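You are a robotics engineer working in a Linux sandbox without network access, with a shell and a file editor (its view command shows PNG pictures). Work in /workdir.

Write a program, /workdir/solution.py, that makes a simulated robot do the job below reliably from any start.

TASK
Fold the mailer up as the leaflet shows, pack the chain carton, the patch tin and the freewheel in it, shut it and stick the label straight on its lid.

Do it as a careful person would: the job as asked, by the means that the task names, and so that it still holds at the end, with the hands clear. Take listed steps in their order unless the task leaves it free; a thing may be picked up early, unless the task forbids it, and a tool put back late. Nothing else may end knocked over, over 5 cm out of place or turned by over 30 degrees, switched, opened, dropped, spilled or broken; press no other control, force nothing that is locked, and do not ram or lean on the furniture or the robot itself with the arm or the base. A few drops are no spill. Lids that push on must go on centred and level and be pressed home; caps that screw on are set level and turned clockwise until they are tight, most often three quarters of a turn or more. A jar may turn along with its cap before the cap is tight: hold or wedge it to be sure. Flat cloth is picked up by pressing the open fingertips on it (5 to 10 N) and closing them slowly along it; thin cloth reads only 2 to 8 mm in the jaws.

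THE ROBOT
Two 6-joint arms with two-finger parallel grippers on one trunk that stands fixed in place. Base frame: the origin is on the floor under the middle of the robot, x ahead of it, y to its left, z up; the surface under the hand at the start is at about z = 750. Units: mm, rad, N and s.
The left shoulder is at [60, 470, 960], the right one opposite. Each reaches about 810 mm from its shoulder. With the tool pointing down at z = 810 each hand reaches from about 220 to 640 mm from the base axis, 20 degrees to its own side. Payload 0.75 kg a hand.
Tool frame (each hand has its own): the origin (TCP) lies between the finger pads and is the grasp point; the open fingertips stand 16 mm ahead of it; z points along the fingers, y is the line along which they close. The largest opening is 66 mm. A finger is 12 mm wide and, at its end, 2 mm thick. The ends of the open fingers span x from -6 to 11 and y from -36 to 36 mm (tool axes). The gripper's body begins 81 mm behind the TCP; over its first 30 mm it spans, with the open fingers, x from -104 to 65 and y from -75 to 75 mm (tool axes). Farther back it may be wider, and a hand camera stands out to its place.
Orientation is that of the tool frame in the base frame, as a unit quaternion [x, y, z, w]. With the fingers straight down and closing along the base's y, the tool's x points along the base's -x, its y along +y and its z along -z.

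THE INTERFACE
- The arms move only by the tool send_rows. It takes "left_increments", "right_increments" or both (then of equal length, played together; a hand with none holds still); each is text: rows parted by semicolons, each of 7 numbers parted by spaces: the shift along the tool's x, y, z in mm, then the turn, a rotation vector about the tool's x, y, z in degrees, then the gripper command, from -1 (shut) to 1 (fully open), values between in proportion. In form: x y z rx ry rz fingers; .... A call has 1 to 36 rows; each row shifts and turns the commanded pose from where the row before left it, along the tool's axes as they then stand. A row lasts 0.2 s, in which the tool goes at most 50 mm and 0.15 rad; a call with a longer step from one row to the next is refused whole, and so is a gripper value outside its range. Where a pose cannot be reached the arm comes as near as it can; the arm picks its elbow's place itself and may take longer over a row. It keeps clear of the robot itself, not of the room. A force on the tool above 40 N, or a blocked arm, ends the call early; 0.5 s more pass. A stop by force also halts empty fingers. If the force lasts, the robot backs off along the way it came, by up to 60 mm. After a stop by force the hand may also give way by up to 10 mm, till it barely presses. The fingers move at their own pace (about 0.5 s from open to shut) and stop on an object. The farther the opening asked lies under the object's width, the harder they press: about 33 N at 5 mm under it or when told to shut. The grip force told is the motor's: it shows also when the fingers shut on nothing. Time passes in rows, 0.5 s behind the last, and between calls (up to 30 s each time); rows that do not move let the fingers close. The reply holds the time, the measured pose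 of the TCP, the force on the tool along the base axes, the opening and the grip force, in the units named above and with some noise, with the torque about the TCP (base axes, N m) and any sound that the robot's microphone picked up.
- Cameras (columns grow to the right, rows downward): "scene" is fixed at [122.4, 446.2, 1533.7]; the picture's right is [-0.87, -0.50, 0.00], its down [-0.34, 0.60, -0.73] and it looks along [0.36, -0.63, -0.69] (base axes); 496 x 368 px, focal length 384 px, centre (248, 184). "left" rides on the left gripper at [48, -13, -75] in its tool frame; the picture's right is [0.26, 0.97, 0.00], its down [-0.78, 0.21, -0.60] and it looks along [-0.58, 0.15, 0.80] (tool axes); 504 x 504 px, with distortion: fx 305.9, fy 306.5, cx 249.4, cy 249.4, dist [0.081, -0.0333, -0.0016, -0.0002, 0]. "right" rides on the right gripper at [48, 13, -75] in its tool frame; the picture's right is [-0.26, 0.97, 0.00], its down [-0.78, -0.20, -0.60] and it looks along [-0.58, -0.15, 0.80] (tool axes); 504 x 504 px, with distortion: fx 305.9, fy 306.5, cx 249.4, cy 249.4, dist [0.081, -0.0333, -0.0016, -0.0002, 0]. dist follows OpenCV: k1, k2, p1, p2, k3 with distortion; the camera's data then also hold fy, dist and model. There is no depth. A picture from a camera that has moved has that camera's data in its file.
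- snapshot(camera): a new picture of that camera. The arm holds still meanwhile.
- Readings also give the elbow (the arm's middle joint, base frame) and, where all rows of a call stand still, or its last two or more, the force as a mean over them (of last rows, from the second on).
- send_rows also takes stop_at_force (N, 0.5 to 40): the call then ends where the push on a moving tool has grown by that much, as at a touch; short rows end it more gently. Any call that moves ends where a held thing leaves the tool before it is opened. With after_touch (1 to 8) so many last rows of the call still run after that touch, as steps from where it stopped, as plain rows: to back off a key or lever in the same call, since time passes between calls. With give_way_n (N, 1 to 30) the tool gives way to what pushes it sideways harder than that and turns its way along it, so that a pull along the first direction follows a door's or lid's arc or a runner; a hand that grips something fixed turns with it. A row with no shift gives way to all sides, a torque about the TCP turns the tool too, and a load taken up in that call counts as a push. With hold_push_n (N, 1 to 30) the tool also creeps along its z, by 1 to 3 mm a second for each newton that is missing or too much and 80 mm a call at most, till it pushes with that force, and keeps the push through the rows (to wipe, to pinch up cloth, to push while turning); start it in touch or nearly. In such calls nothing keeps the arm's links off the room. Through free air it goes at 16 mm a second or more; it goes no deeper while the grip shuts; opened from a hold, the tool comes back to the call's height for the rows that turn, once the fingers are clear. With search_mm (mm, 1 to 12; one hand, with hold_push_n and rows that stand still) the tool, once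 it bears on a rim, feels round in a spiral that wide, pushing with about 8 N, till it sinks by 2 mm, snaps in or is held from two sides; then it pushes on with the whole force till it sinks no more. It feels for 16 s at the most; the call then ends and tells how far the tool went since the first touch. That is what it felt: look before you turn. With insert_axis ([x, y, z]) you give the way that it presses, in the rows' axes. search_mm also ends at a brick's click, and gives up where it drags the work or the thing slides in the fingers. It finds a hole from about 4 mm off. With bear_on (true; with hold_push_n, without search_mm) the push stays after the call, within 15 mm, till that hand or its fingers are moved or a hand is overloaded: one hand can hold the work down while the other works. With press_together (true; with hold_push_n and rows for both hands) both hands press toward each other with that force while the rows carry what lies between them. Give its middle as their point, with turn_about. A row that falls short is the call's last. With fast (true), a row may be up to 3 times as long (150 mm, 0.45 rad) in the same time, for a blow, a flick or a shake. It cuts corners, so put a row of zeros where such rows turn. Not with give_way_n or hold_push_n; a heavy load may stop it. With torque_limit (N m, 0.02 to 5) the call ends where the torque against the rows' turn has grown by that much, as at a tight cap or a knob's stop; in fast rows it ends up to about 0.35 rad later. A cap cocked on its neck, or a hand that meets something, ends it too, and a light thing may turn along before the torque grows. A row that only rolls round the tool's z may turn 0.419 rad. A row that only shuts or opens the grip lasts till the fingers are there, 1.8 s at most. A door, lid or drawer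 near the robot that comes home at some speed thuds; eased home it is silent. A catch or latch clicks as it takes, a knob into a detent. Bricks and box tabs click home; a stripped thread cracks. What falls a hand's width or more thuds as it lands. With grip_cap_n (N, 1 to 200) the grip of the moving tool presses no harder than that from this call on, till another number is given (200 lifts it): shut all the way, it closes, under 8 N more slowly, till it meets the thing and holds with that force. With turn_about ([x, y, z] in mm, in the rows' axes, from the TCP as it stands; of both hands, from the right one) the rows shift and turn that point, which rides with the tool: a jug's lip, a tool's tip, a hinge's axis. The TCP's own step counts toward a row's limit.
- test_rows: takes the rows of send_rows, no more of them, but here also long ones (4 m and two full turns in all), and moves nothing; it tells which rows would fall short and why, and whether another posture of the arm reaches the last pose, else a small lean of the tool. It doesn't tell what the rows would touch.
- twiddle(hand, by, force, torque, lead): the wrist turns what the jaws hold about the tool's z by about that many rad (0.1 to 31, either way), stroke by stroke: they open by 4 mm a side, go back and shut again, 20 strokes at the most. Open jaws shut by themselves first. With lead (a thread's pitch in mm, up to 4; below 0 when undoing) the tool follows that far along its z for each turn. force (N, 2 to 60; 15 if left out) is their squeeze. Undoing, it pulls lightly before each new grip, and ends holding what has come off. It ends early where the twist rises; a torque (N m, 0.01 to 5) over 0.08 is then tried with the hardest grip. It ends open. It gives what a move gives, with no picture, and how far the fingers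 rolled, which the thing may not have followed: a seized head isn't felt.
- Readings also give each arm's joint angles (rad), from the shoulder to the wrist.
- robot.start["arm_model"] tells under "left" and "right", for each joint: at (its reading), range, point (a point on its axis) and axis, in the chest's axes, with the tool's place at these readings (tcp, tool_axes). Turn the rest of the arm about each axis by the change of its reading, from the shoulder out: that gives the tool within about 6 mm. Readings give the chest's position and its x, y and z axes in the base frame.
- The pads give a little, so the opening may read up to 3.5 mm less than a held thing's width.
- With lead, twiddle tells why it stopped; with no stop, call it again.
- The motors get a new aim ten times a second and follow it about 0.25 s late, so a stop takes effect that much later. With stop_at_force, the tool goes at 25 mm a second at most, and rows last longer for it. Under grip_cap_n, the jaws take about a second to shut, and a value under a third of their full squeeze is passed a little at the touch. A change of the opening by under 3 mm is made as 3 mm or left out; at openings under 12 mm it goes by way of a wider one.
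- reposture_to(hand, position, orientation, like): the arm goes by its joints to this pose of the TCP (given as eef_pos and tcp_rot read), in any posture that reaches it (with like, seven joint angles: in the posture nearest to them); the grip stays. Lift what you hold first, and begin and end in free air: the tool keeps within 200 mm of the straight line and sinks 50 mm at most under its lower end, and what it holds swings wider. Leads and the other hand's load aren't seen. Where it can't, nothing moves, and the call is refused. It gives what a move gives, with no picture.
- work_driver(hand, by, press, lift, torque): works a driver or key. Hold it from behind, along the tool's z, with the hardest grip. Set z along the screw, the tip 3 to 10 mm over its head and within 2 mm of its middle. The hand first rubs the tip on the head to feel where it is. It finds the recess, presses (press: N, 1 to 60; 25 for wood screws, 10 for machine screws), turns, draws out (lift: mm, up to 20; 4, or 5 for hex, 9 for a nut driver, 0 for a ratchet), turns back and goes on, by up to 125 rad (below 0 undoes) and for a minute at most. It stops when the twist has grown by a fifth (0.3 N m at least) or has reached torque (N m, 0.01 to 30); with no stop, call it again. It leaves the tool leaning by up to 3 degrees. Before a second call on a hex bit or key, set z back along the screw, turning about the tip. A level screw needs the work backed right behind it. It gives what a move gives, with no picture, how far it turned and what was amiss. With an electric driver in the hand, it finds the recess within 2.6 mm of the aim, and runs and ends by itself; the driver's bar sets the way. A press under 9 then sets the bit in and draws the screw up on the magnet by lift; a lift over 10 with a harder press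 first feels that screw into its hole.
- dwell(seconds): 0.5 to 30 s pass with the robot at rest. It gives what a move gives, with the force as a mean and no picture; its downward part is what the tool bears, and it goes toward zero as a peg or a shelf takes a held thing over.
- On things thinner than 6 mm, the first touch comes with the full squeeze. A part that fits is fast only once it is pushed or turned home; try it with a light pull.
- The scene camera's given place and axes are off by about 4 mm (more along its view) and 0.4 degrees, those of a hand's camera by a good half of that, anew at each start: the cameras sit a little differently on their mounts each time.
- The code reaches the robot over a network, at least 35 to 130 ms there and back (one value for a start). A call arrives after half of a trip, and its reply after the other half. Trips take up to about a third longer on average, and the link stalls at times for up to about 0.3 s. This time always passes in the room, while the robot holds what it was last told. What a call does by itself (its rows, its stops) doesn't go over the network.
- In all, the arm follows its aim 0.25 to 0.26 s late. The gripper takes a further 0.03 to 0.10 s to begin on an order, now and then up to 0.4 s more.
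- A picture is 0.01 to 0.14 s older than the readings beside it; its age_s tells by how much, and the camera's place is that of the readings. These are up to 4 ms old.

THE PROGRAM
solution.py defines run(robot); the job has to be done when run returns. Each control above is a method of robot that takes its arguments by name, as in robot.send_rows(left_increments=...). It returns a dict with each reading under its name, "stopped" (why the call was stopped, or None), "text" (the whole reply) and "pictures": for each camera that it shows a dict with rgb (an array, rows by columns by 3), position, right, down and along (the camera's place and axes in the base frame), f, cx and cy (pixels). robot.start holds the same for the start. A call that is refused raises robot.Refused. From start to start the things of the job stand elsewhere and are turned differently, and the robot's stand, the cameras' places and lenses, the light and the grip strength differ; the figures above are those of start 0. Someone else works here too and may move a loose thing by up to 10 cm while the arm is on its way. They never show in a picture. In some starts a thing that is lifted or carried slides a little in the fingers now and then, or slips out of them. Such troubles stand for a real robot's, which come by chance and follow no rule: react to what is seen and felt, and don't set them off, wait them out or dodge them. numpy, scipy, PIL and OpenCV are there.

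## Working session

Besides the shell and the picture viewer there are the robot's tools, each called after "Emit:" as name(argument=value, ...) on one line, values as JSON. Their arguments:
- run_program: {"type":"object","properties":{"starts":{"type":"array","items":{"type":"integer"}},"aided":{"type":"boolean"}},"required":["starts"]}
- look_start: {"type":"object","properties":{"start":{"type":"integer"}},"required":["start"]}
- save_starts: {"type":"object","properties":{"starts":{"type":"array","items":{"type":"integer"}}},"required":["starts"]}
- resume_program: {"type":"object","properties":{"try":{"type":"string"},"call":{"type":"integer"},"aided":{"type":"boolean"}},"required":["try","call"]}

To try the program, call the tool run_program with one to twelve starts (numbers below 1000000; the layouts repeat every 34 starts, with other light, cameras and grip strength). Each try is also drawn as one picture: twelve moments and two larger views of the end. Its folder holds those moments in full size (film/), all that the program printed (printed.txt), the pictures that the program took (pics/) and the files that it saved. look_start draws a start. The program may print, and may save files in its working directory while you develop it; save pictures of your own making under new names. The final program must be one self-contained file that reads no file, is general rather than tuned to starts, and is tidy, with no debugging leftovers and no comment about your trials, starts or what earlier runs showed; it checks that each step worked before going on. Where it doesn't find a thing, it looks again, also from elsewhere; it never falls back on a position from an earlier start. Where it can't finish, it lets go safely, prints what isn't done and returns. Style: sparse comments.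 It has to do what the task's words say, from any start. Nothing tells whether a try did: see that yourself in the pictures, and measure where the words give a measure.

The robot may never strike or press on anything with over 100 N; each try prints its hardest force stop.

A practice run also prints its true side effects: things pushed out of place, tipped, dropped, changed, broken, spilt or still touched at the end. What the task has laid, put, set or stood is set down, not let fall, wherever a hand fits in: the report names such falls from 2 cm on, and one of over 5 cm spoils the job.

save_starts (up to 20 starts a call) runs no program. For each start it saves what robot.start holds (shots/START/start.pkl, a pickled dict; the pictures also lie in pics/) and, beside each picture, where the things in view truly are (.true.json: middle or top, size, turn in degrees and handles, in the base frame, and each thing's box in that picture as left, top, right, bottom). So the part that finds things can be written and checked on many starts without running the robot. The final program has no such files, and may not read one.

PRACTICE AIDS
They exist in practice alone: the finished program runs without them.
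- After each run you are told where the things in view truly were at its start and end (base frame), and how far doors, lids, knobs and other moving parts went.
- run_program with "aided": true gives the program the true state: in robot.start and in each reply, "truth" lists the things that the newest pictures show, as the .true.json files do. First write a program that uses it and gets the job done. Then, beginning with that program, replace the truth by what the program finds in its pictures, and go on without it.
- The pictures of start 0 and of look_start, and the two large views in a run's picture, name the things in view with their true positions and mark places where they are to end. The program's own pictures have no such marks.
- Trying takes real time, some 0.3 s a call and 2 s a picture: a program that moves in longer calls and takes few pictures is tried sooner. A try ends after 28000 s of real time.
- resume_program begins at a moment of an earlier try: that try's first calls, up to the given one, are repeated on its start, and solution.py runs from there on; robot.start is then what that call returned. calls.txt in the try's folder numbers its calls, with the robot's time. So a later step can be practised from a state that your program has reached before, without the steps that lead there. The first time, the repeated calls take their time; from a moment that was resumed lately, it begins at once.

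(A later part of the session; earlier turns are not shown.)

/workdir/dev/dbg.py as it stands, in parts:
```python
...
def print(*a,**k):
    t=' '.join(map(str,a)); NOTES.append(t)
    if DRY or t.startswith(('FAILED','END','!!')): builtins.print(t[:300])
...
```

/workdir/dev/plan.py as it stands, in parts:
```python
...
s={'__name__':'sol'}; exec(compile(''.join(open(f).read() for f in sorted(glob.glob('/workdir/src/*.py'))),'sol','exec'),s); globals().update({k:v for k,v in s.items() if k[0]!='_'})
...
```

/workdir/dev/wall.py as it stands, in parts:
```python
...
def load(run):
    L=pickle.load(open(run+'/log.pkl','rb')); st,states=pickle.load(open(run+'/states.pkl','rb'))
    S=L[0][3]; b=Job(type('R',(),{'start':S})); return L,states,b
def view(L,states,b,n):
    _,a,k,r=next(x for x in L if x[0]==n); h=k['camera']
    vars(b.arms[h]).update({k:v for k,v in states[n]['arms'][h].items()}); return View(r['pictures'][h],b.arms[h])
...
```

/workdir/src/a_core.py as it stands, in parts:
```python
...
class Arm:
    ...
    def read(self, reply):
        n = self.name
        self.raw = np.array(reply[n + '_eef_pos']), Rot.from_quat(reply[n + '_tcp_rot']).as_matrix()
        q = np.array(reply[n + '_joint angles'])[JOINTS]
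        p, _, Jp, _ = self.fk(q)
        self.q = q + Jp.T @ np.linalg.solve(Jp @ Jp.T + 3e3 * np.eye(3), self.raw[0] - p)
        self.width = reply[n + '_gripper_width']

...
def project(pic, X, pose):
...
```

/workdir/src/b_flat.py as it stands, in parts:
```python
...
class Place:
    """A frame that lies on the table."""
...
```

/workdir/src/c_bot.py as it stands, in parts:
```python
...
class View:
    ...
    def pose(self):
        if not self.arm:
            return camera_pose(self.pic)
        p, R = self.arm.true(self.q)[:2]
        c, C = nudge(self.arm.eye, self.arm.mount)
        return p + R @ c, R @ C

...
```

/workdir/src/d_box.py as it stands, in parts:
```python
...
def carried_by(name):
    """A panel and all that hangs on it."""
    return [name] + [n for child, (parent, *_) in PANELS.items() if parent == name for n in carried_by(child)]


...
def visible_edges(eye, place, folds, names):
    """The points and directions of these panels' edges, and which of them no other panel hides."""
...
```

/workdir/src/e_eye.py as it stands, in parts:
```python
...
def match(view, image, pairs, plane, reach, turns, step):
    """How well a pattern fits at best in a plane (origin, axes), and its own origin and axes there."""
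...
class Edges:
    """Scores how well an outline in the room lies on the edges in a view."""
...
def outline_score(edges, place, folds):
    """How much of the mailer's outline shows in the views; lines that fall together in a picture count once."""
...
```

```bash
cd /workdir; for s in 265 261; do echo "=== $s"; n=$(grep -n '^!!.*roll_right' runs/123_start$s/notes.txt | head -1 | cut -d: -f1); m=$(grep -n ' pried\| side ' runs/123_start$s/notes.txt | grep ' side ' | head -1 | cut -d: -f1); sed -n "$((m-3)),$((m+26))p" runs/123_start$s/notes.txt | cut -c1-190; done
```

```text
=== 265
200 == t575 v2 s0.23 err [-0.5 -1.   0. ]  | [353 -25 752 y-91 t0] LBE102 LFE91 RBE102 RFE90 
205 closed r [201.5 -14.4   4.6] e[5.9 0.6 1.3] F[ 18 -10  16] w60 [353 -26 751 y-91 t0] FW91 LBE102 LFE91 RFE90 
206 pried r [173.9 -13.8  50.6] e[-4.9  1.2  2.3] F[-3  3 -4] w31 [353 -26 751 y-92 t0] FW91 LBE102 LFE91 RFE90 
208 side r [202.6 -15.8  17. ] e[ 0.4 -0.8 -0.3] F[-1  1  4] w58 [353 -26 751 y-92 t0] FW91 LBE102 LFE91 
209 swung r [130.2 -13.3 117.5] e[ 2.   1.7 -0.9] F[ 1 -1 -6] w58 [353 -25 751 y-92 t0] FW91 LBE102 LFE91 RFE90 
210 side r [ 57.5 -14.2  64.1] e[ 1.2  2.5 -0.9] F[ 8 -3  1] w58 [353 -25 751 y-92 t0] FW91 LBE102 LFE91 RBE102 RFE90 
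216 == t629 v2 s0.16 err [-2.  -1.   0.3] RF+17 RO+41 RI+5 | [353 -25 752 y-92 t0] LBE102 LFE91 RBE102 RFE72 
220 pinched l [-98.6  97.3  34.8] e[-0.3  3.1  0.3] F[12 15  0] w2 [354 -25 751 y-92 t0] FW88 LBE76 RBE102 RFE72 
221 turned l [-100.3   60.4   51.5] e[-2.1  2.4 -0. ] F[ 9  7 -4] w2 [353 -24 751 y-91 t0] BW46 FW88 LBE75 LFE91 RBE102 RFE72 
223 free l [-99.   70.   52.3] e[-0.8  1.7  2.2] F[-7 -6  1] w44 [352 -24 751 y-91 t0] BW17 FW88 LBE82 LFE91 RBE102 RFE72 
224 pinched l [-100.4   82.    52.3] e[-2.   2.5  8.7] F[-3 -6 -5] w2 [353 -24 754 y-91 t2] BW16 FW88 LBE75 RBE102 RFE72 ROW2 
225 turned l [-100.5   44.    51. ] e[-2.1  2.7  4. ] F[ 7  6 -1] w2 [353 -25 751 y-91 t0] BW61 FW88 LBE76 LFE91 RBE102 RFE72 
227 free l [-98.2  51.6  50.9] e[0.2 0.6 1.8] F[-7 -7  1] w44 [352 -24 751 y-91 t0] BW25 FW88 LBE82 LFE91 RBE102 RFE72 
228 pinched l [-92.9  70.5  48.4] e[-1.7  2.3  2.5] F[-15 -14   1] w2 [352 -24 751 y-91 t0] BW23 FW88 LBE89 LFE91 RBE102 RFE72 
229 turned l [-93.   32.6  44.6] e[-1.8  0.7  4.4] F[ 6  3 -1] w2 [352 -24 751 y-91 t0] BW69 FW88 LBE87 LFE91 RBE102 RFE72 
230 stop l [-92.2  21.5  33.7] e[-0.9  0.7  3.3] F[-1  1 19] w2 [352 -25 751 y-91 t0] BW84 FW88 LBE88 LFE90 RBE102 RFE72 
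231 eased l [-93.8  23.4  36. ] e[-1.7 -1.1 -0.7] F[-1  0  0] w2 [352 -24 751 y-91 t0] BW81 FW88 LBE86 LFE89 RBE102 RFE72 
235 == t692 v1 s0.19 err [-4.  3.  0.]  | [354 -24 753 y-90 t1] BW80 FW88 LBE87 LFE89 
237 upright r [125.4   0.6  85.6] e[-1.1  2.1  0.4] F[ 3 -3  2] w56 [355 -24 754 y-90 t2] LBE87 LFE89 RBE102 RFE72 
239 curl r [105.1  -2.4  60.9] e[-1.3 -1.  -3.9] F[ 6 -5  3] w56 [357 -23 751 y-89 t0] LBE87 LFE89 RBE102 RFE72 
241 curl r [106.7  -2.2  51.4] e[ 2.3 -0.8 -6.1] F[ 2 -1  3] w56 [357 -23 751 y-89 t0] LBE87 LFE89 RBE102 RFE72 
242 inside r [99.2 -1.  42.4] e[ 3.6  0.5 -4.8] F[ 8 -4  1] w56 [357 -23 751 y-89 t0] BW84 LBE87 LFE89 RBE102 RFE72 
244 curl r [89.4  1.3 37.1] e[-0.5  3.  -0.1] F[ 5 -2  1] w53 [356 -24 751 y-89 t0] FW89 LBE87 LFE89 RBE102 RFE72 
246 squeezed r [89.  -2.  18.3] e[ 2.   2.  -0.7] F[-9  6 -4] w14 [356 -23 751 y-90 t0] FW89 LBE87 LFE89 RBE102 RFE85 
   tab u227.4 z2.0
247 low r [88.9 -0.9 15.3] e[0.9 3.1 1.3] F[-1 -1  0] w2 [356 -24 751 y-90 t0] FW89 LBE87 LFE89 RBE102 RFE89 
   tab u227.4 z2.0
248 low r [90.7 -1.6  8.7] e[ 2.7  2.4 -1.3] F[0 0 4] w2 [356 -24 751 y-90 t0] FW89 LBE87 LFE89 RBE102 RFE88 
   tab u227.4 z2.0
251 push r [88.2  3.  31. ] e[ 0.2  7.  13. ] F[ 4 -1 33] w2 [356 -23 751 y-90 t0] FW92 LBE87 LFE89 RBE102 RFE90 
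=== 261
228 centred r [226.   11.3 165.4] e[0.3 1.8 2.8] F[ 3 -7  1] w66 [344 -27 752 y-91 t0] LBE102 LFE92 RBE102 RFE91 
233 closed r [201.9 -17.6   4.2] e[ 6.3 -2.6  0.9] F[15 -8 15] w54 [345 -27 751 y-91 t0] FW87 LBE102 LFE92 RFE91 
234 pried r [182.5 -15.5  49. ] e[ 3.7 -0.4  0.7] F[12 -5  0] w54 [346 -26 751 y-91 t0] FW87 LBE102 LFE92 RFE91 RIW29 RWT14 
236 side r [203.1 -16.1  16.3] e[ 0.9 -1.1 -1. ] F[0 0 3] w58 [346 -26 751 y-91 t0] FW87 LBE102 LFE92 RIW10 
237 swung r [130.  -14.  116.5] e[ 1.8  1.  -1.9] F[ 2  0 -4] w58 [346 -26 751 y-91 t0] FW87 LBE102 LFE92 RFE91 RIW22 ROW45 RWT10 
238 side r [ 64.  -14.5  62.9] e[ 7.7  2.2 -2.1] F[16 -7  6] w59 [346 -26 751 y-91 t0] FW87 LBE102 LFE92 RFE101 RIW11 ROW91 
244 == t698 v2 s0.19 err [-1.5 -1.1 -0.4] RI-5 | [347 -27 751 y-91 t0] LBE102 LFE92 RBE102 RFE91 RIW11 ROW49 
248 pinched l [-99.3  94.7  34.8] e[-1.   0.5  0.4] F[11 12  0] w2 [348 -26 751 y-91 t0] FW85 LBE76 RBE102 RFE89 ROW49 
249 turned l [-100.2   58.7   49.5] e[-2.   0.7 -2. ] F[ 7  7 -3] w2 [347 -26 751 y-91 t0] FW85 LBE76 LFE92 RBE102 RFE89 ROW49 
251 free l [-100.3   69.4   49.8] e[-2.   1.  -0.2] F[-6 -6  2] w44 [347 -26 751 y-91 t0] BW17 FW85 LBE82 LFE92 RBE102 RFE89 ROW49 
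252 pinched l [-100.2   81.1   48. ] e[-1.8  1.6  4.4] F[-1 -2 -6] w2 [347 -26 753 y-91 t1] BW16 FW85 LBE75 RBE102 RFE89 ROW49 
253 turned l [-100.7   42.1   47.9] e[-2.2  0.9  0.9] F[6 5 0] w2 [347 -26 751 y-91 t0] BW62 FW85 LBE76 LFE92 RBE102 RFE89 ROW49 
255 free l [-98.7  51.   48.3] e[-0.3 -0.1 -0.9] F[-6 -5  1] w44 [347 -26 751 y-91 t0] BW25 FW85 LBE82 LFE92 RBE102 RFE89 ROW49 
256 pinched l [-93.2  70.   47.1] e[-1.9  1.8  1.2] F[-10 -11   1] w2 [347 -26 751 y-91 t0] BW24 FW85 LBE88 LFE92 RBE102 RFE89 ROW49 
257 turned l [-92.9  32.7  41.6] e[-1.7  0.8  1.3] F[7 3 2] w2 [347 -26 751 y-91 t0] BW70 FW85 LBE88 LFE92 RBE102 RFE89 ROW49 
258 stop l [-93.3  24.3  34.1] e[-2.   3.5  3.7] F[ 3  5 20] w2 [347 -26 751 y-91 t0] BW82 FW85 LBE88 LFE91 RBE102 RFE89 ROW49 
259 eased l [-93.9  26.9  36.6] e[-0.7 -0.5 -0.2] F[2 1 0] w2 [347 -26 751 y-91 t0] BW77 FW85 LBE87 LFE91 RBE102 RFE89 ROW49 
263 == t763 v1 s0.23 err [-1.5 -1.1 -0.4] RI-5 | [348 -25 752 y-90 t0] BW77 FW85 LBE87 LFE91 RIW11 
265 upright r [127.1   0.2  86. ] e[0.5 1.7 0.9] F[ 6 -5  2] w56 [349 -25 752 y-90 t1] LBE87 LFE91 RBE102 RFE89 RIW15 ROW84 RWT4 
267 curl r [101.9  -2.   68.2] e[-4.5 -0.6  3.3] F[ 6 -3  7] w56 [349 -23 751 y-89 t0] LBE88 LFE91 RBE102 RFE105 RIW24 ROW91 RWT49 
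269 curl r [101.2  -2.1  61.6] e[-3.2 -0.7  4. ] F[ 0 -2 13] w56 [349 -23 751 y-89 t0] LBE87 LFE91 RBE103 RFE91 RIW23 ROW90 RWT76 
270 inside r [92.2  1.8 60.2] e[-3.4  3.3 13. ] F[12 -9 20] w56 [349 -23 751 y-89 t0] LBE88 LFE91 RBE106 RFE117 RIW29 ROW92 RWT74 
272 curl r [102.7  -3.6  65. ] e[-3.7 -2.2  0.2] F[ 6 -5  4] w56 [346 -23 751 y-91 t0] LBE88 LFE91 RBE89 RFE91 RIW18 ROW88 RWT72 
273 curl r [102.3  -2.5  58.7] e[-2.1 -1.1  1.1] F[-1 -1  8] w56 [346 -23 752 y-90 t0] LBE88 LFE91 RBE90 RFE91 RIW30 ROW89 RWT77 
274 inside r [101.8  -1.5  48.7] e[-1.8  0.   1.5] F[ 5 -4  6] w56 [346 -23 751 y-90 t0] LBE88 LFE91 RBE91 RFE91 RIW55 ROW89 RWT78 
276 curl r [87.1  0.2 38.8] e[-2.8  1.9  1.6] F[ 2 -2  3] w53 [346 -23 751 y-90 t0] LBE88 LFE91 RBE90 RFE91 RIW57 ROW88 RWT77 
278 squeezed r [88.9 -2.4 20. ] e[0. 0. 0.] F[ 5 -2  1] w12 [347 -20 752 y-91 t0] LBE90 LFE91 RBE90 RFE90 RIW107 ROW90 RWT70 stopped in row 9 (right hand): the held thing left the tool; the 
   tab u83.0 z2.6
279 low r [87.7 -4.7 15.7] e[-0.3 -0.7  1.7] F[ 4 -1  6] w8 [347 -17 752 y-92 t0] LBE91 LFE91 RBE90 RFE90 RIW110 ROW90 RWT70 
   tab u87.0 z2.4
```

```bash
cd /workdir && f(){ sed -E 's/\[[0-9]+ -?[0-9]+ 75[0-9] y-?[0-9]+ t0\]//; s/ +/ /g' | cut -c1-170; }; echo 261; awk '$1>=279 && $1<=340 || (p && /tab u/) {print; p=1; next} {p=0}' runs/123_start261/notes.txt | f | head -40; echo 264;  awk '$1>=225 && $1<=310 || (p && /tab u/) {print; p=1; next} {p=0}' runs/123_start264/notes.txt | f | grep -v 'pinched\|turned\|free' | head -42
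```

```text
261
279 low r [87.7 -4.7 15.7] e[-0.3 -0.7 1.7] F[ 4 -1 6] w8 LBE91 LFE91 RBE90 RFE90 RIW110 ROW90 RWT70 
 tab u87.0 z2.4
280 low r [88.7 -6.4 8.9] e[ 0.7 -2.4 -1.1] F[ 3 -1 5] w8 LBE90 LFE90 RBE90 RFE90 RIW111 ROW90 RWT69 
 tab u87.0 z2.5
283 push r [88.9 -7.1 22.1] e[ 0.9 -3.1 4.1] F[ 0 -1 27] w8 LBE90 LFE90 RBE90 RFE90 RIW112 ROW90 RWT68 
 tab u87.0 z2.5
284 low r [89.1 -5.1 15.8] e[ 1. -1.1 1.8] F[ 3 -3 9] w8 LBE89 LFE90 RBE90 RFE90 RIW113 ROW90 RWT67 
 tab u87.0 z2.6
285 low r [88.7 -4.8 9.7] e[ 0.7 -0.8 -0.3] F[ 7 -4 7] w8 LBE89 LFE90 RBE90 RFE90 RIW112 ROW90 RWT68 
 tab u87.0 z2.6
288 push r [88.7 -7.8 20.3] e[ 0.7 -3.8 2.3] F[ 5 -5 26] w8 LBE89 LFE90 RBE90 RFE90 RIW109 ROW90 RWT71 
 tab u87.0 z2.2
289 low r [89.4 -6. 13.5] e[ 1.4 -2. -0.5] F[ 4 -3 7] w8 LBE89 LFE90 RBE90 RFE90 RIW113 ROW90 RWT67 
 tab u87.0 z2.6
290 low r [89.3 -6.5 9.4] e[ 1.3 -2.5 -0.6] F[ 6 -6 9] w8 LBE89 LFE90 RBE90 RFE90 RIW112 ROW90 RWT68 
 tab u87.0 z2.5
293 push r [89.6 -7.7 16.4] e[ 1.6 -3.7 -1.6] F[ 0 0 17] w9 LBE89 LFE90 RBE90 RFE90 RIW111 ROW90 RWT69 
 tab u86.9 z2.4
294 low r [89.2 -6.2 14.4] e[ 1.2 -2.1 0.4] F[ 3 -3 7] w8 LBE88 LFE90 RBE90 RFE90 RIW113 ROW90 RWT67 
 tab u87.0 z2.6
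295 low r [88.3 -6.4 9.9] e[ 0.3 -2.4 -0.1] F[ 3 -3 6] w8 LBE89 LFE90 RBE90 RFE90 RIW111 ROW90 RWT69 
 tab u87.0 z2.5
298 push r [89.1 -9.3 15.8] e[ 1.1 -5.2 -2.2] F[ 0 -1 25] w8 LBE88 LFE90 RBE90 RFE90 RIW108 ROW90 RWT72 
 tab u87.0 z2.1
301 push r [88.2 -8.2 59.5] e[ 0.2 -4.2 -8.5] F[-8 6 17] w0 LBE85 LFE90 RBE90 RFE90 RIW101 ROW90 RWT78 
 tab u85.7 z1.4
304 regained r [78. 2.2 46.1] e[2.6 1. 2.1] F[10 -5 4] w42 FW83 LBE85 LFE87 RBE90 RFE90 RIW107 ROW90 RWT72 
306 curl r [89.6 -3.2 38. ] e[-0.2 -1.5 0.8] F[-5 3 -4] w54 FW83 LBE84 LFE87 RBE90 RFE90 RIW107 ROW90 RWT72 
308 squeezed r [88.6 -4.9 18.6] e[ 1.6 -0.9 -0.4] F[-7 4 -4] w14 FW83 LBE87 LFE87 RBE90 RFE90 RIW107 ROW90 RWT72 
 tab u85.8 z2.1
309 low r [89. -3.4 15.4] e[1. 0.6 1.4] F[-1 1 5] w8 FW83 LBE88 LFE87 RBE90 RFE90 RIW108 ROW90 RWT72 
 tab u86.9 z2.1
310 low r [89.8 -3.4 13.3] e[1.8 0.6 3.3] F[ 8 -5 13] w8 LBE88 LFE87 RBE90 RFE90 RIW111 ROW90 RWT69 
 tab u87.0 z2.4
313 push r [91.2 -7.1 19.2] e[ 3.2 -3.1 1.2] F[ 0 -2 27] w8 LBE87 LFE87 RBE90 RFE90 RIW108 ROW90 RWT72 
 tab u87.1 z2.1
314 low r [91.4 -5. 11.5] e[ 3.4 -1. -2.5] F[ 3 -3 7] w8 LBE87 LFE87 RBE90 RFE90 RIW110 ROW90 RWT70 
 tab u87.0 z2.3
315 low r [90.1 -4.5 13.8] e[ 2. -0.5 3.8] F[ 2 -1 12] w8 LBE88 LFE87 RBE90 RFE90 RIW111 ROW90 RWT69 
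 tab u87.1 z2.5
264
233 stop l [-91.1 22.4 32.4] e[0.2 1.6 2. ] F[ 3 0 22] w2 BW88 FW88 LBE88 LFE91 RBE102 RFE90 ROW49 
234 eased l [-91.4 24.6 34.4] e[-0.3 -0.6 -0.9] F[-2 -1 0] w2 BW84 FW88 LBE88 LFE90 RBE102 RFE90 ROW49 
238 == t668 v1 s0.23 err [-0.5 -1.5 0.8] RI-7 | [348 -36 753 y-87 t1] BW83 FW88 LBE88 LFE90 RIW12 
240 upright r [128.6 -1.4 86.6] e[2. 0.1 1.4] F[ 7 -5 2] w56 [348 -37 754 y-87 t2] LBE89 LFE90 RBE102 RFE89 RIW16 ROW83 RWT4 
242 curl r [104.1 -0.2 71.5] e[-2.3 1.2 6.7] F[ 9 -6 13] w55 LBE89 LFE90 RBE102 RFE90 RIW57 RLW-5 ROW90 RWT16 
244 curl r [103.7 -0.6 60.4] e[-0.7 0.7 2.8] F[-2 1 8] w56 LBE88 LFE90 RBE102 RFE90 RIW105 ROW90 RWT17 
245 inside r [96.1 -1.1 48.6] e[0.5 0.4 1.4] F[ 5 -4 5] w56 LBE88 LFE90 RBE94 RFE90 RIW120 ROW86 RWT13 
247 curl r [87.8 0. 39.6] e[-2. 1.7 2.4] F[ 3 -4 3] w56 LBE89 LFE90 RBE94 RFE90 RIW126 ROW87 RWT12 
249 squeezed r [87. -3.4 20.9] e[0. 0. 0.] F[1 0 0] w15 LBE88 LFE88 RBE90 RFE90 RIW126 ROW90 RWT45 stopped in row 9 (right hand): the held thing left the tool; the comma
 tab u78.5 z5.4
250 low r [87.6 -3.2 16. ] e[-0.4 0.8 2. ] F[-6 4 -2] w8 LBE89 LFE88 RBE90 RFE90 RIW122 ROW90 RWT57 
 tab u86.9 z3.6
251 low r [89.6 -4.4 9.2] e[ 1.6 -0.4 -0.8] F[ 2 -2 4] w8 LBE88 LFE88 RBE90 RFE90 RIW122 ROW90 RWT58 
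 tab u87.0 z3.6
254 push r [89. -3.7 22.9] e[1. 0.3 4.9] F[ 0 -1 23] w9 LBE87 LFE88 RBE90 RFE90 RIW119 ROW90 RWT60 
 tab u86.9 z3.3
255 low r [89.8 -5.3 10.9] e[ 1.8 -1.3 -3.1] F[ 3 -2 2] w8 LBE86 LFE88 RBE90 RFE90 RIW122 ROW90 RWT58 
 tab u86.9 z3.6
256 low r [89.9 -4.5 9.1] e[ 1.9 -0.5 -0.9] F[ 0 -1 6] w8 LBE86 LFE88 RBE90 RFE90 RIW122 ROW90 RWT58 
 tab u87.0 z3.6
259 push r [90.1 -6.9 19.3] e[ 2.1 -2.9 1.3] F[ 1 -3 28] w8 LBE86 LFE88 RBE90 RFE90 RIW119 ROW90 RWT60 
 tab u86.9 z3.3
260 low r [90.1 -5.4 12.3] e[ 2.1 -1.3 -1.7] F[ 2 -3 2] w8 LBE86 LFE88 RBE90 RFE90 RIW122 ROW90 RWT58 
 tab u87.0 z3.6
261 low r [90.1 -5.5 10.2] e[ 2.1 -1.5 0.2] F[ 6 -4 7] w8 LBE86 LFE88 RBE90 RFE90 RIW121 ROW90 RWT58 
 tab u87.0 z3.6
264 push r [90.2 -6.4 18.2] e[ 2.2 -2.4 0.2] F[ 0 0 20] w9 LBE86 LFE88 RBE90 RFE90 RIW119 ROW90 RWT61 
 tab u86.9 z3.3
265 low r [90.3 -5.5 12.1] e[ 2.3 -1.5 -1.9] F[ 4 -4 6] w8 LBE86 LFE88 RBE90 RFE90 RIW122 ROW90 RWT58 
 tab u86.9 z3.6
266 low r [90.6 -5.1 8.6] e[ 2.5 -1.1 -1.4] F[ 6 -6 8] w9 LBE86 LFE88 RBE90 RFE90 RIW121 ROW90 RWT58 
 tab u86.9 z3.5
269 push r [90.6 -7.2 18.2] e[ 2.6 -3.1 0.2] F[ 4 -5 25] w8 LBE86 LFE88 RBE90 RFE90 RIW119 ROW90 RWT61 
 tab u86.9 z3.3
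272 push r [90.2 -4.5 64.7] e[ 2.2 -0.5 -3.3] F[-2 4 24] w7 LBE86 LFE88 RBE90 RFE90 RIW128 ROW90 RWT41 
 tab u76.1 z6.3
275 regained r [75.7 3.4 45.1] e[0.3 2.2 1. ] F[ 9 -5 3] w40 LBE87 LFE88 RBE99 RFE92 RIW90 ROW90 RWT38 
277 curl r [86. -1.4 40.8] e[-3.8 0.3 3.6] F[-7 5 -3] w55 LBE86 LFE88 RBE89 RFE89 RIW100 ROW84 RWT33 
279 squeezed r [87. -5.1 18.3] e[ 0. -1.1 -0.7] F[-9 6 -4] w13 [347 -36 752 y-87 t1] LBE88 LFE88 RBE90 RFE90 RIW124 ROW90 RWT51 
 tab u81.5 z4.6
280 low r [88.6 -4.1 14.5] e[ 0.6 -0.1 0.5] F[-1 0 3] w8 LBE88 LFE88 RBE90 RFE90 RIW122 ROW90 RWT58 
 tab u86.9 z3.6
```

```bash
cd /workdir && f(){ sed -E 's/ 75[0-9] / /; s/ +/ /g' | cut -c1-180; }; echo 266; awk '$1>=205 && $1<=310 || /^!!/ {print}' runs/123_start266/notes.txt | f | grep -v 'pinched\|turned\|free' | head -42; echo 257; grep -n "close\|grip" runs/123_start257/notes.txt | tail -8 | cut -c1-150
```

```text
266
206 closed r [197.3 -14.4 4.2] e[1.7 0.6 1. ] F[ 9 -4 11] w52 [348 -32 y-87 t0] FW89 LBE102 LFE90 RFE92 
207 pried r [181.1 -14.3 48.3] e[ 2.3 0.7 -0. ] F[ 8 -4 -4] w52 [348 -32 y-87 t0] FW89 LBE102 LFE90 RFE92 RIW24 RWT19 
209 side r [204.4 -16.1 17.2] e[ 2.2 -1.1 -0.1] F[-2 2 3] w58 [348 -32 y-87 t0] FW89 LBE102 LFE90 RIW6 RWT4 
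210 swung r [131.8 -12.9 117.5] e[ 3.6 2.1 -0.9] F[ 1 0 -7] w58 [348 -32 y-87 t0] FW89 LBE102 LFE90 RFE92 RIW17 ROW44 RWT14 
211 side r [ 64.1 -14.5 63.2] e[ 7.7 2.1 -1.8] F[14 -7 4] w60 [348 -32 y-87 t0] FW89 LBE102 LFE90 RFE93 RIW8 ROW90 RWT6 
217 == t609 v2 s0.18 err [-1. -1. -0.8] | [348 -32 y-87 t0] LBE102 LFE90 RBE102 RFE92 RIW8 ROW48 RWT6 
231 stop l [-93.4 19.3 23.6] e[-2.2 -1.5 -6.8] F[ 6 4 14] w2 [347 -32 y-87 t0] BW92 FW88 LBE87 LFE88 RBE102 RFE90 ROW48 RWT6 
232 eased l [-93. 18.6 22.8] e[ 0.4 -2.8 -4. ] F[-5 -5 8] w2 [347 -32 y-87 t0] BW92 FW88 LBE87 LFE88 RBE102 RFE90 ROW48 RWT6 
236 == t672 v1 s0.17 err [0. 1. 0.8] | [348 -32 y-87 t0] BW92 FW88 LBE88 LFE88 RIW8 
238 upright r [143.5 5.7 92.2] e[17. 7.2 7. ] F[ 30 -13 17] w51 [358 -5 y-89 t0] BW92 LBE104 LFE101 RIW25 ROW46 RWT21 
240 curl r [103.7 -4.2 65.3] e[-2.7 -2.9 0.4] F[ 4 -4 4] w56 [345 -13 y-91 t0] LBE97 LFE98 RBE101 RFE87 RIW36 ROW51 RWT74 
242 curl r [103.1 -2.4 61.9] e[-1.3 -1. 4.4] F[ 2 -5 14] w56 [344 -23 y-90 t0] LBE93 LFE91 RBE101 RFE91 RIW34 ROW59 RWT80 
243 inside r [94.1 1.7 61.7] e[-1.5 3.2 14.5] F[ 16 -13 21] w55 [346 -20 y-90 t0] LBE94 LFE92 RBE136 RFE127 RIW38 ROW65 RWT76 
245 curl r [105.4 -3.7 64.1] e[-1. -2.3 -0.7] F[ 6 -4 5] w56 [343 -24 y-90 t0] LBE92 LFE91 RBE102 RFE87 RIW30 ROW67 RWT78 
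246 curl r [104.4 -2.8 61.2] e[-0. -1.4 3.6] F[ 5 -8 14] w56 [343 -24 y-90 t0] LBE93 LFE91 RBE102 RFE92 RIW37 ROW68 RWT76 
247 inside r [99.7 1.5 60.5] e[-3.9 3. 13.3] F[ 12 -13 18] w55 [346 -23 y-90 t0] LBE93 LFE91 RBE108 RFE114 RIW40 ROW71 RWT73 
249 curl r [104.9 -3.5 63.1] e[-1.5 -2.1 -1.7] F[ 6 -4 4] w56 [345 -27 y-89 t0] LBE91 LFE90 RBE102 RFE88 RIW29 ROW78 RWT75 
250 curl r [104.8 -2.5 57.4] e[ 0.4 -1.1 -0.1] F[ 4 -5 7] w56 [345 -27 y-89 t0] LBE91 LFE90 RBE102 RFE88 RIW36 ROW78 RWT76 
251 inside r [105.6 -1.7 56.1] e[-6. -0.2 8.9] F[-2 -3 15] w57 [345 -27 y-89 t0] LBE91 LFE90 RBE102 RFE88 RIW48 ROW79 RWT68 
253 curl r [105.7 -3.2 63.7] e[-0.7 -1.8 -1.1] F[ 6 -4 4] w56 [346 -31 y-87 t0] LBE89 LFE90 RBE89 RFE89 RIW32 ROW84 RWT67 
!! 253 roll_right_side (): the top of the side does not bend
264 == t733 v4 s0.18 err [-16.6 -2.5 0. ] RB+14 RT-40 RI-17 | [360 -29 792 y-87 t46] FW86 LBE89 LFE90 RBE89 RFE89 RIW22 ROW49 RWT44 
272 == t781 v2 s0.15 err [-0.6 -0.5 -0.5] RT-40 RI-17 | [343 -31 y-86 t0] BW43 FW86 LBE89 LFE90 RIW22 RWT44 
279 stop l [-90.4 21. 32.8] e[0.9 1.2 3.3] F[ 3 0 22] w2 [343 -31 y-86 t0] BW92 FW86 LBE89 LFE90 RBE89 RFE89 RIW40 ROW16 
280 eased l [-90.3 21.8 33.9] e[ 0.1 -2.1 -1.9] F[-5 -2 0] w2 [343 -31 y-86 t0] BW90 FW86 LBE89 LFE90 RBE89 RFE89 RIW40 ROW16 
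287 == t823 v2 s0.16 err [-1.1 0.5 0.5] RI-17 | [344 -33 y-87 t1] BW88 FW86 LBE90 LFE90 RIW22 
289 upright r [128.5 -1.6 86.6] e[ 1.9 -0.1 1.4] F[ 6 -5 2] w56 [344 -33 y-86 t2] LBE90 LFE90 RBE89 RFE89 RIW30 ROW47 RWT63 
291 curl r [104. -5.5 63.5] e[-2.4 -4.1 -1.3] F[ 7 -5 4] w56 [342 -31 y-86 t0] LBE89 LFE90 RBE89 RFE90 RIW37 ROW57 RWT78 
293 curl r [102.6 -4.4 62.3] e[-1.8 -3. 4.7] F[ 4 -9 16] w56 [343 -30 y-86 t0] LBE88 LFE90 RBE89 RFE92 RIW44 ROW59 RWT71 
294 inside r [91.6 -0.6 60. ] e[-4. 0.9 12.8] F[ 10 -10 18] w56 [345 -28 y-85 t0] LBE89 LFE90 RBE103 RFE138 RIW57 ROW68 RWT59 
296 curl r [105.9 -4.9 62.5] e[-0.4 -3.5 -2.3] F[ 7 -4 3] w56 [343 -29 y-86 t0] LBE89 LFE90 RBE97 RFE90 RIW41 ROW65 RWT72 
297 curl r [104.5 -3.4 60.7] e[ 0.1 -2. 3.1] F[ 7 -10 12] w56 [343 -29 y-86 t0] LBE89 LFE90 RBE97 RFE92 RIW51 ROW66 RWT65 
298 inside r [101.4 -0.7 59.5] e[-2.2 0.8 12.3] F[ 11 -13 20] w55 [345 -28 y-85 t0] LBE89 LFE90 RBE105 RFE104 RIW60 ROW69 RWT56 
300 curl r [104.4 -4.5 66.8] e[-2. -3.1 2. ] F[10 -9 10] w56 [344 -29 y-85 t0] LBE88 LFE89 RBE101 RFE87 RIW40 ROW69 RWT66 
301 curl r [104.3 -3.9 58.9] e[-0.1 -2.5 1.4] F[ 6 -7 14] w56 [344 -29 y-85 t0] LBE89 LFE89 RBE101 RFE88 RIW58 ROW69 RWT58 
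302 inside r [104.7 -3.5 58.1] e[-6.9 -2. 10.9] F[-2 -4 17] w57 [344 -29 y-85 t0] LBE88 LFE89 RBE102 RFE89 RIW67 ROW70 RWT50 
304 curl r [102.8 -1.3 73.4] e[-3.6 0.1 8.6] F[ 11 -10 16] w56 [345 -32 y-84 t0] LBE86 LFE87 RBE100 RFE88 RIW20 ROW73 RWT88 
!! 304 roll_right_side (): the top of the side does not bend
!! 431 roll_right_side (): the tabs do not click
!! 445 roll_right_side (): a hand is stopped short of its aim
257
146:476 grip (np.float64(9.666666666666668), Pinch(along=-33, across=0, slant=-10), 34) r [391.6  55.2 316.7] e[-1.4 -1.7 -3.1] F[-2  8  4] w66 [378 -
147:479 close 1.33 [ 6.8 -6.7  0. ] r [433.3  39.9  97.2] e[-2.1 -2.  -1.8] F[0 1 4] w30 [378 -28 751 y-90 t0] BW91 FW89 LLW100 LOW90 LWT87 L92 RIW95 
151:493 grip (np.float64(9.666666666666668), Pinch(along=-33, across=0, slant=-10), 34) r [390.   57.5 315.4] e[-2.7 -1.1 -4.4] F[-2  7  1] w66 [378 -
152:496 close 1.30 [ 6.8 -6.7  0. ] r [432.2  41.6  95.3] e[-3.1 -2.2 -3.7] F[-1  1  4] w30 [378 -28 751 y-90 t0] BW91 FW89 LLW100 LOW90 LWT87 L92 RIW
156:510 grip (np.float64(9.666666666666668), Pinch(along=-33, across=0, slant=-10), 34) r [390.9  58.6 318. ] e[-1.3 -1.  -1.8] F[-2  7  3] w66 [378 -
157:513 close 1.42 [ 6.1 -6.5  0. ] r [429.6  41.7 101.2] e[-5.2 -3.1  2.2] F[0 2 4] w30 [378 -28 751 y-90 t0] BW91 FW89 LLW100 LOW90 LWT87 L92 RIW95 
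161:527 grip (np.float64(9.666666666666668), Pinch(along=-33, across=0, slant=-10), 34) r [389.8  58.2 316.6] e[-1.9 -0.4 -3.2] F[-3  7  2] w66 [378 -
162:530 close 1.36 [ 6.  -6.7  0. ] r [430.7  40.7  98.6] e[-2.9 -3.4 -0.5] F[0 1 4] w30 [378 -28 751 y-90 t0] BW91 FW89 LLW100 LOW90 LWT87 L92 RIW95 
```

```bash
cd /workdir && cat > dev/roll.py <<'E'
import sys,glob,re
for d in sorted(sum((glob.glob('/workdir/runs/'+g) for g in sys.argv[1:]),[])):
    try: L=open(d+'/notes.txt').read().split('\n')
    except: continue
    def a(l,n):
        m=re.search(r' %s(-?\d+)'%n,l); return m.group(1) if m else '-'
    def e(l): return [float(x) for x in re.search(r' e\[([^\]]*)\]',l).group(1).split()]
    def p(l): return [float(x) for x in re.search(r' [lr] \[([^\]]*)\]',l).group(1).split()]
    i=next((i for i,l in enumerate(L) if re.match(r'\d+ stop l',l)),None)
    if i is None: continue
    o='%s stop B%s z%.0f e%.0f| eased B%s dz%.0f F%s|'%(d.split('/')[-1].replace('start',''),a(L[i],'BW'),p(L[i])[2],e(L[i])[2],a(L[i+1],'BW'),p(L[i+1])[2]-p(L[i])[2],a(L[i],'FW'))
    R=[l for l in L[i:] if re.match(r'\d+ \w+ r ',l)]
    j=next((k for k,l in enumerate(R) if ' squeezed ' in l),len(R)-1)
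    for l in R[:j+1][:4]+[R[j]]:
        t=l.split()[1]
        o+=' %s%s/%s,%.0f'%(t[0],a(l,'RWT'),a(l,'RIW'),e(l)[2]) if t!='upright' else ' U%s'%a(l,'ROW')
    k=next((k for k,l in enumerate(R) if k>j and l.split()[1] not in ('low','push')),len(R))
    pu=[l for l in R[j:k] if ' push ' in l]
    o+=' | pushes %d topz %.0f'%(len(pu),p(pu[-1])[2] if pu else 0)
    Q=[l for l in L[i:] if re.match(r'\d+ \w+ l ',l)]
    c=[l for l in Q if ' curl ' in l][:1]; s=[l for l in Q if ' squeezed ' in l][:1]; pu=[l for l in Q if ' push ' in l]
    o+=' || L '+' '.join('%s/%s,%.0f'%(a(l,'LWT'),a(l,'LIW'),e(l)[2]) for l in c+s)+' p%d z%.0f'%(len(pu),p(pu[-1])[2] if pu else 0)
    print(o)
E
python dev/roll.py '121_*' '123_*'
```

```text
121_204 stop B92 z26 e-4| eased B90 dz2 F88| U82 c38/39,4 c85/31,0 i98/36,-0 s71/103,0 | pushes 2 topz 67 || L 56/13,4 74/98,5 p2 z67
121_213 stop B92 z27 e-3| eased B90 dz2 F88| U84 c46/26,4 c91/20,0 i92/25,6 s75/97,3 | pushes 2 topz 68 || L -/14,2 -/91,4 p2 z67
121_215 stop B90 z32 e1| eased B86 dz2 F89| U84 c34/46,4 c80/40,-0 i88/44,0 s74/98,3 | pushes 2 topz 68 || L 62/11,1 74/98,5 p2 z67
121_216 stop B83 z34 e4| eased B79 dz2 F88| U84 c46/29,4 c93/22,1 i99/30,2 s75/97,3 | pushes 2 topz 68 || L 51/25,3 76/95,5 p2 z68
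121_217 stop B87 z32 e2| eased B84 dz2 F89| U83 c43/32,4 c87/26,1 i98/30,1 s77/93,3 | pushes 2 topz 68 || L -/32,1 -/84,3 p2 z66
121_218 stop B92 z28 e-3| eased B90 dz2 F85| U84 c48/27,3 c92/21,1 i96/35,1 s75/96,2 | pushes 2 topz 68 || L 49/20,3 78/91,5 p2 z67
121_219 stop B92 z28 e-3| eased B89 dz2 F88| U82 c37/34,5 c92/26,0 i98/34,1 s74/98,3 | pushes 2 topz 68 || L 49/31,2 78/92,4 p2 z68
121_221 stop B87 z31 e1| eased B84 dz1 F88| U83 c51/26,2 c87/24,1 i83/37,5 s80/99,0 | pushes 2 topz 67 || L 38/30,3 76/95,6 p2 z39
121_232 stop B92 z29 e-2| eased B88 dz2 F88| U90 c64/6,1 c93/6,3 i86/35,7 s72/102,2 | pushes 2 topz 68 || L 63/9,1 75/96,4 p2 z68
121_236 stop B89 z33 e3| eased B85 dz2 F89| U90 c42/10,6 c98/7,2 i98/18,8 s72/102,2 | pushes 2 topz 68 || L 52/34,2 75/97,4 p2 z67
121_237 stop B92 z26 e-4| eased B91 dz0 F89| U82 c32/40,6 c86/32,-0 i98/35,-0 s74/99,3 | pushes 2 topz 67 || L 47/37,3 70/106,0 p2 z67
123_254 stop B92 z29 e-2| eased B88 dz2 F88| U81 c17/65,6 c56/75,2 i69/74,-1 s69/105,1 | pushes 2 topz 69 || L -/34,2 -/94,4 p2 z67
123_256 stop B80 z38 e7| eased B78 dz2 F90| U90 c64/11,3 c99/10,1 i98/23,4 s75/96,4 | pushes 2 topz 68 || L 40/33,3 80/89,7 p2 z67
123_257 stop B83 z32 e1| eased B79 dz2 F89| U80 c15/52,7 c61/54,3 i76/53,3 s73/99,4 | pushes 2 topz 68 || L 65/20,-0 76/95,4 p2 z67
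123_258 stop B86 z34 e4| eased B82 dz2 F88| U90 c58/12,4 c98/8,1 i97/22,5 s70/108,0 | pushes 2 topz 69 || L 48/35,2 73/98,3 p2 z67
123_259 stop B86 z32 e2| eased B82 dz2 F89| U82 c37/36,5 c87/29,1 i86/36,5 s76/94,3 | pushes 2 topz 67 || L 48/19,3 77/93,6 p2 z67
123_260 stop B83 z34 e4| eased B79 dz2 F89| U83 c22/63,4 c59/64,1 i77/59,-1 s74/97,2 | pushes 2 topz 68 || L 58/33,1 75/96,3 p2 z68
123_261 stop B82 z34 e4| eased B77 dz2 F85| U84 c49/24,3 c76/23,4 i74/29,13 s70/107,0 | pushes 5 topz 60 || L  p0 z0
123_262 stop B87 z33 e2| eased B83 dz2 F88| U81 c16/51,7 c50/56,5 i74/54,3 s74/98,5 | pushes 2 topz 67 || L 67/10,-0 75/97,4 p2 z67
123_263 stop B92 z28 e-3| eased B88 dz3 F90| U84 c47/37,3 c88/29,-1 i98/33,-1 s69/109,0 | pushes 2 topz 67 || L 58/25,2 74/99,5 p2 z68
123_264 stop B88 z32 e2| eased B84 dz2 F88| U83 c16/57,7 c17/105,3 i13/120,1 s45/126,0 | pushes 5 topz 65 || L  p0 z0
123_265 stop B84 z34 e3| eased B81 dz2 F88| U- c-/-,-4 c-/-,-6 i-/-,-5 s-/-,-1 | pushes 5 topz 42 || L  p0 z0
123_266 stop B92 z24 e-7| eased B92 dz-1 F88| U46 c74/36,0 c80/34,4 i76/38,14 s114/58,0 | pushes 5 topz 40 || L  p0 z0
```

```bash
cd /workdir && cat dev/wall.py | head -40; for d in runs/12[13]_*; do grep -h ' pried ' $d/notes.txt | awk '{ if ($0 ~ /\[ ?-?1[78][0-9]/) print }' | sed -E 's/^[0-9]+ pried ([lr]) \[[^]]*\] e\[ *([-0-9.]+) .*\] (w[0-9]+).*/\1:\2,\3/' | tr '\n' ' '; done; echo; cat dev/snap.py | head -20
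```

```text
import sys,glob,json,pickle,time,numpy as np
src=open('/workdir/dev/plan.py').read().split('TRAY=')[0]; exec(src)
def load(run):
    L=pickle.load(open(run+'/log.pkl','rb')); st,states=pickle.load(open(run+'/states.pkl','rb'))
    S=L[0][3]; b=Job(type('R',(),{'start':S})); return L,states,b
def view(L,states,b,n):
    _,a,k,r=next(x for x in L if x[0]==n); h=k['camera']
    vars(b.arms[h]).update({k:v for k,v in states[n]['arms'][h].items()}); return View(r['pictures'][h],b.arms[h])
if __name__=='__main__':
    ims=[]
    for run in sys.argv[1:]:
        L,states,b=load('/workdir/runs/'+run); v=view(L,states,b,21)
        xs,ys=np.arange(220,600,3),np.arange(-400,-900,-3)
        w,bl=table_colours([v],xs,ys); wood=((np.abs(w)<.17)&(bl>-.4)).any(0)
        P=Place(0,0,0).flat(grid(xs,ys),0); im=np.dstack([np.nan_to_num(v.flatten(v.pic['rgb'][...,c],P)) for c in (2,1,0)])
        im=np.hstack([im,np.dstack([wood*255]*3),np.dstack([np.nan_to_num(np.clip(w[0]*300+128,0,255))]*3)])
        ims.append(np.hstack([v.pic['rgb'][...,::-1],cv2.resize(im.astype(np.uint8),(1000,504))]))
    cv2.imwrite('/workdir/tmp/m.png',cv2.resize(np.vstack(ims),None,fx=.7,fy=.7,interpolation=cv2.INTER_AREA))
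r:4.6,w53 l:1.8,w38 r:2.1,w54 l:1.7,w41 r:1.7,w54 l:1.9,w29 r:2.2,w50 l:2.,w41 r:4.5,w53 l:0.3,w45 r:0.8,w52 l:2.3,w38 r:0.9,w50 l:2.3,w36 r:2.2,w51 l:4.1,w34 r:1.3,w38 l:-0.3,w27 r:1.4,w45 l:4.8,w43 r:-0.3,w52 l:2.9,w43 r:2.7,w46 l:0.9,w46 r:1.8,w40 l:1.2,w39 r:6.1,w44 l:-1.5,w52 r:1.,w40 l:1.4,w37 r:-3.1,w38 l:3.4,w36 r:4.3,w38 l:2.5,w41 r:3.7,w54 r:-1.2,w45 l:-0.1,w34 r:2.2,w52 l:-0.4,w52 r:1.7,w52 r:-4.9,w31 r:2.3,w52 
# snap.py scale run:call ... : snapshots (the first at or after that call) side by side
import sys,glob,pickle,cv2,numpy as np
k=float(sys.argv[1]); ims=[]; C={}
for a in sys.argv[2:]:
    r,c=a.split(':')[:2]; r=glob.glob('/workdir/runs/'+r)[0]
    if r not in C: C[r]=pickle.load(open(r+'/log.pkl','rb'))
    n,_,kw,rep=next(x for x in C[r] if x[0]>=int(c) and x[1]=='snapshot'); im=rep['pictures'][kw['camera']]['rgb'][...,::-1]
    im=np.pad(im,((0,504-im.shape[0]),(0,504-im.shape[1]),(0,0))); im=(255*(im/255.)**.75).astype(np.uint8); ims.append(im); print(n,kw['camera'],end='; ')
c=min(len(ims),3 if len(ims)!=4 else 2)
while len(ims)%c: ims.append(ims[0]*0)
im=np.vstack([np.hstack(ims[i:i+c]) for i in range(0,len(ims),c)])
cv2.imwrite('/workdir/tmp/m.png',cv2.resize(im,None,fx=k,fy=k,interpolation=cv2.INTER_CUBIC if k>1 else cv2.INTER_AREA))
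```

```bash
cd /workdir && python dev/snap.py 1 123_start265:211 123_start265:212 123_start265:213 123_start265:214 123_start265:215 2>&1 | tail -3; grep -n -A8 "^ *21[0-6]" runs/123_start265/calls.txt | cut -c1-90 | head -9
```

```text
214 right; 214 right; 214 right; 214 right; 215 left; 210:210 613.8 s send_rows
211:211 618.3 s dwell
212:212 622.5 s send_rows
213:213 629.3 s send_rows
214:214 629.4 s snapshot
215:215 629.4 s snapshot
216:216 630.1 s snapshot
217-217 635.8 s send_rows
218-218 637.7 s send_rows
```

```bash
cd /workdir && cat > dev/over.py <<'E'
# over.py run n [name=angle ...]: the views of a sense with the prior outline drawn, and scores
import sys; exec(open('/workdir/dev/wall.py').read().split("if __name__")[0])
L,states,b=load(glob.glob('/workdir/runs/'+sys.argv[1])[0]); n=int(sys.argv[2]); name=sys.argv[3]
sn=next(s for s in states[max(states)]['V']['senses'] if s[0]>=n); N=[x[0] for x in L if x[1]=='snapshot' and x[0]<=sn[0] and x[2]['camera']!='scene'][-sn[1]:]
box=Place(*states[sn[0]+1]['mem']['box'][1]); folds=dict(sn[3]); ims=[]
V=[]
for k in N:
    b=load(glob.glob('/workdir/runs/'+sys.argv[1])[0])[2] if V else b
    V.append(view(L,states,b,k))
for blur in (2,1):
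    E=[Edges(v,blur) for v in V]
    for f in ({},{'right top':0,'right inner':0}): print(blur,f,{a:[round(outline_score([e],box,{**folds,**f,name:a})) for e in E] for a in (0,3,20,41,48)})
for v in V:
    im=(255*(np.clip(v.pic['rgb'],0,255)/255.)**.75).astype(np.uint8)[...,::-1].copy()
    for a,c in ((0,(0,255,0)),(41,(0,0,255))):
        P,_,seen=visible_edges(v.pose[0],box,{**folds,name:a},carried_by(name))
        for p in project(v.pic,P[seen],v.pose): cv2.circle(im,tuple(int(x) for x in p),1,c,-1)
    ims.append(im)
cv2.imwrite('/workdir/tmp/m.png',np.hstack(ims))
E
python dev/over.py 123_start265 213 'right outer'
```

```text
2 {} {0: [123, 126], 3: [121, 126], 20: [103, 130], 41: [114, 123], 48: [100, 138]}
2 {'right top': 0, 'right inner': 0} {0: [140, 132], 3: [127, 129], 20: [105, 130], 41: [114, 123], 48: [114, 133]}
1 {} {0: [104, 130], 3: [97, 130], 20: [84, 132], 41: [98, 125], 48: [87, 140]}
1 {'right top': 0, 'right inner': 0} {0: [123, 136], 3: [99, 132], 20: [87, 132], 41: [97, 125], 48: [99, 127]}
```

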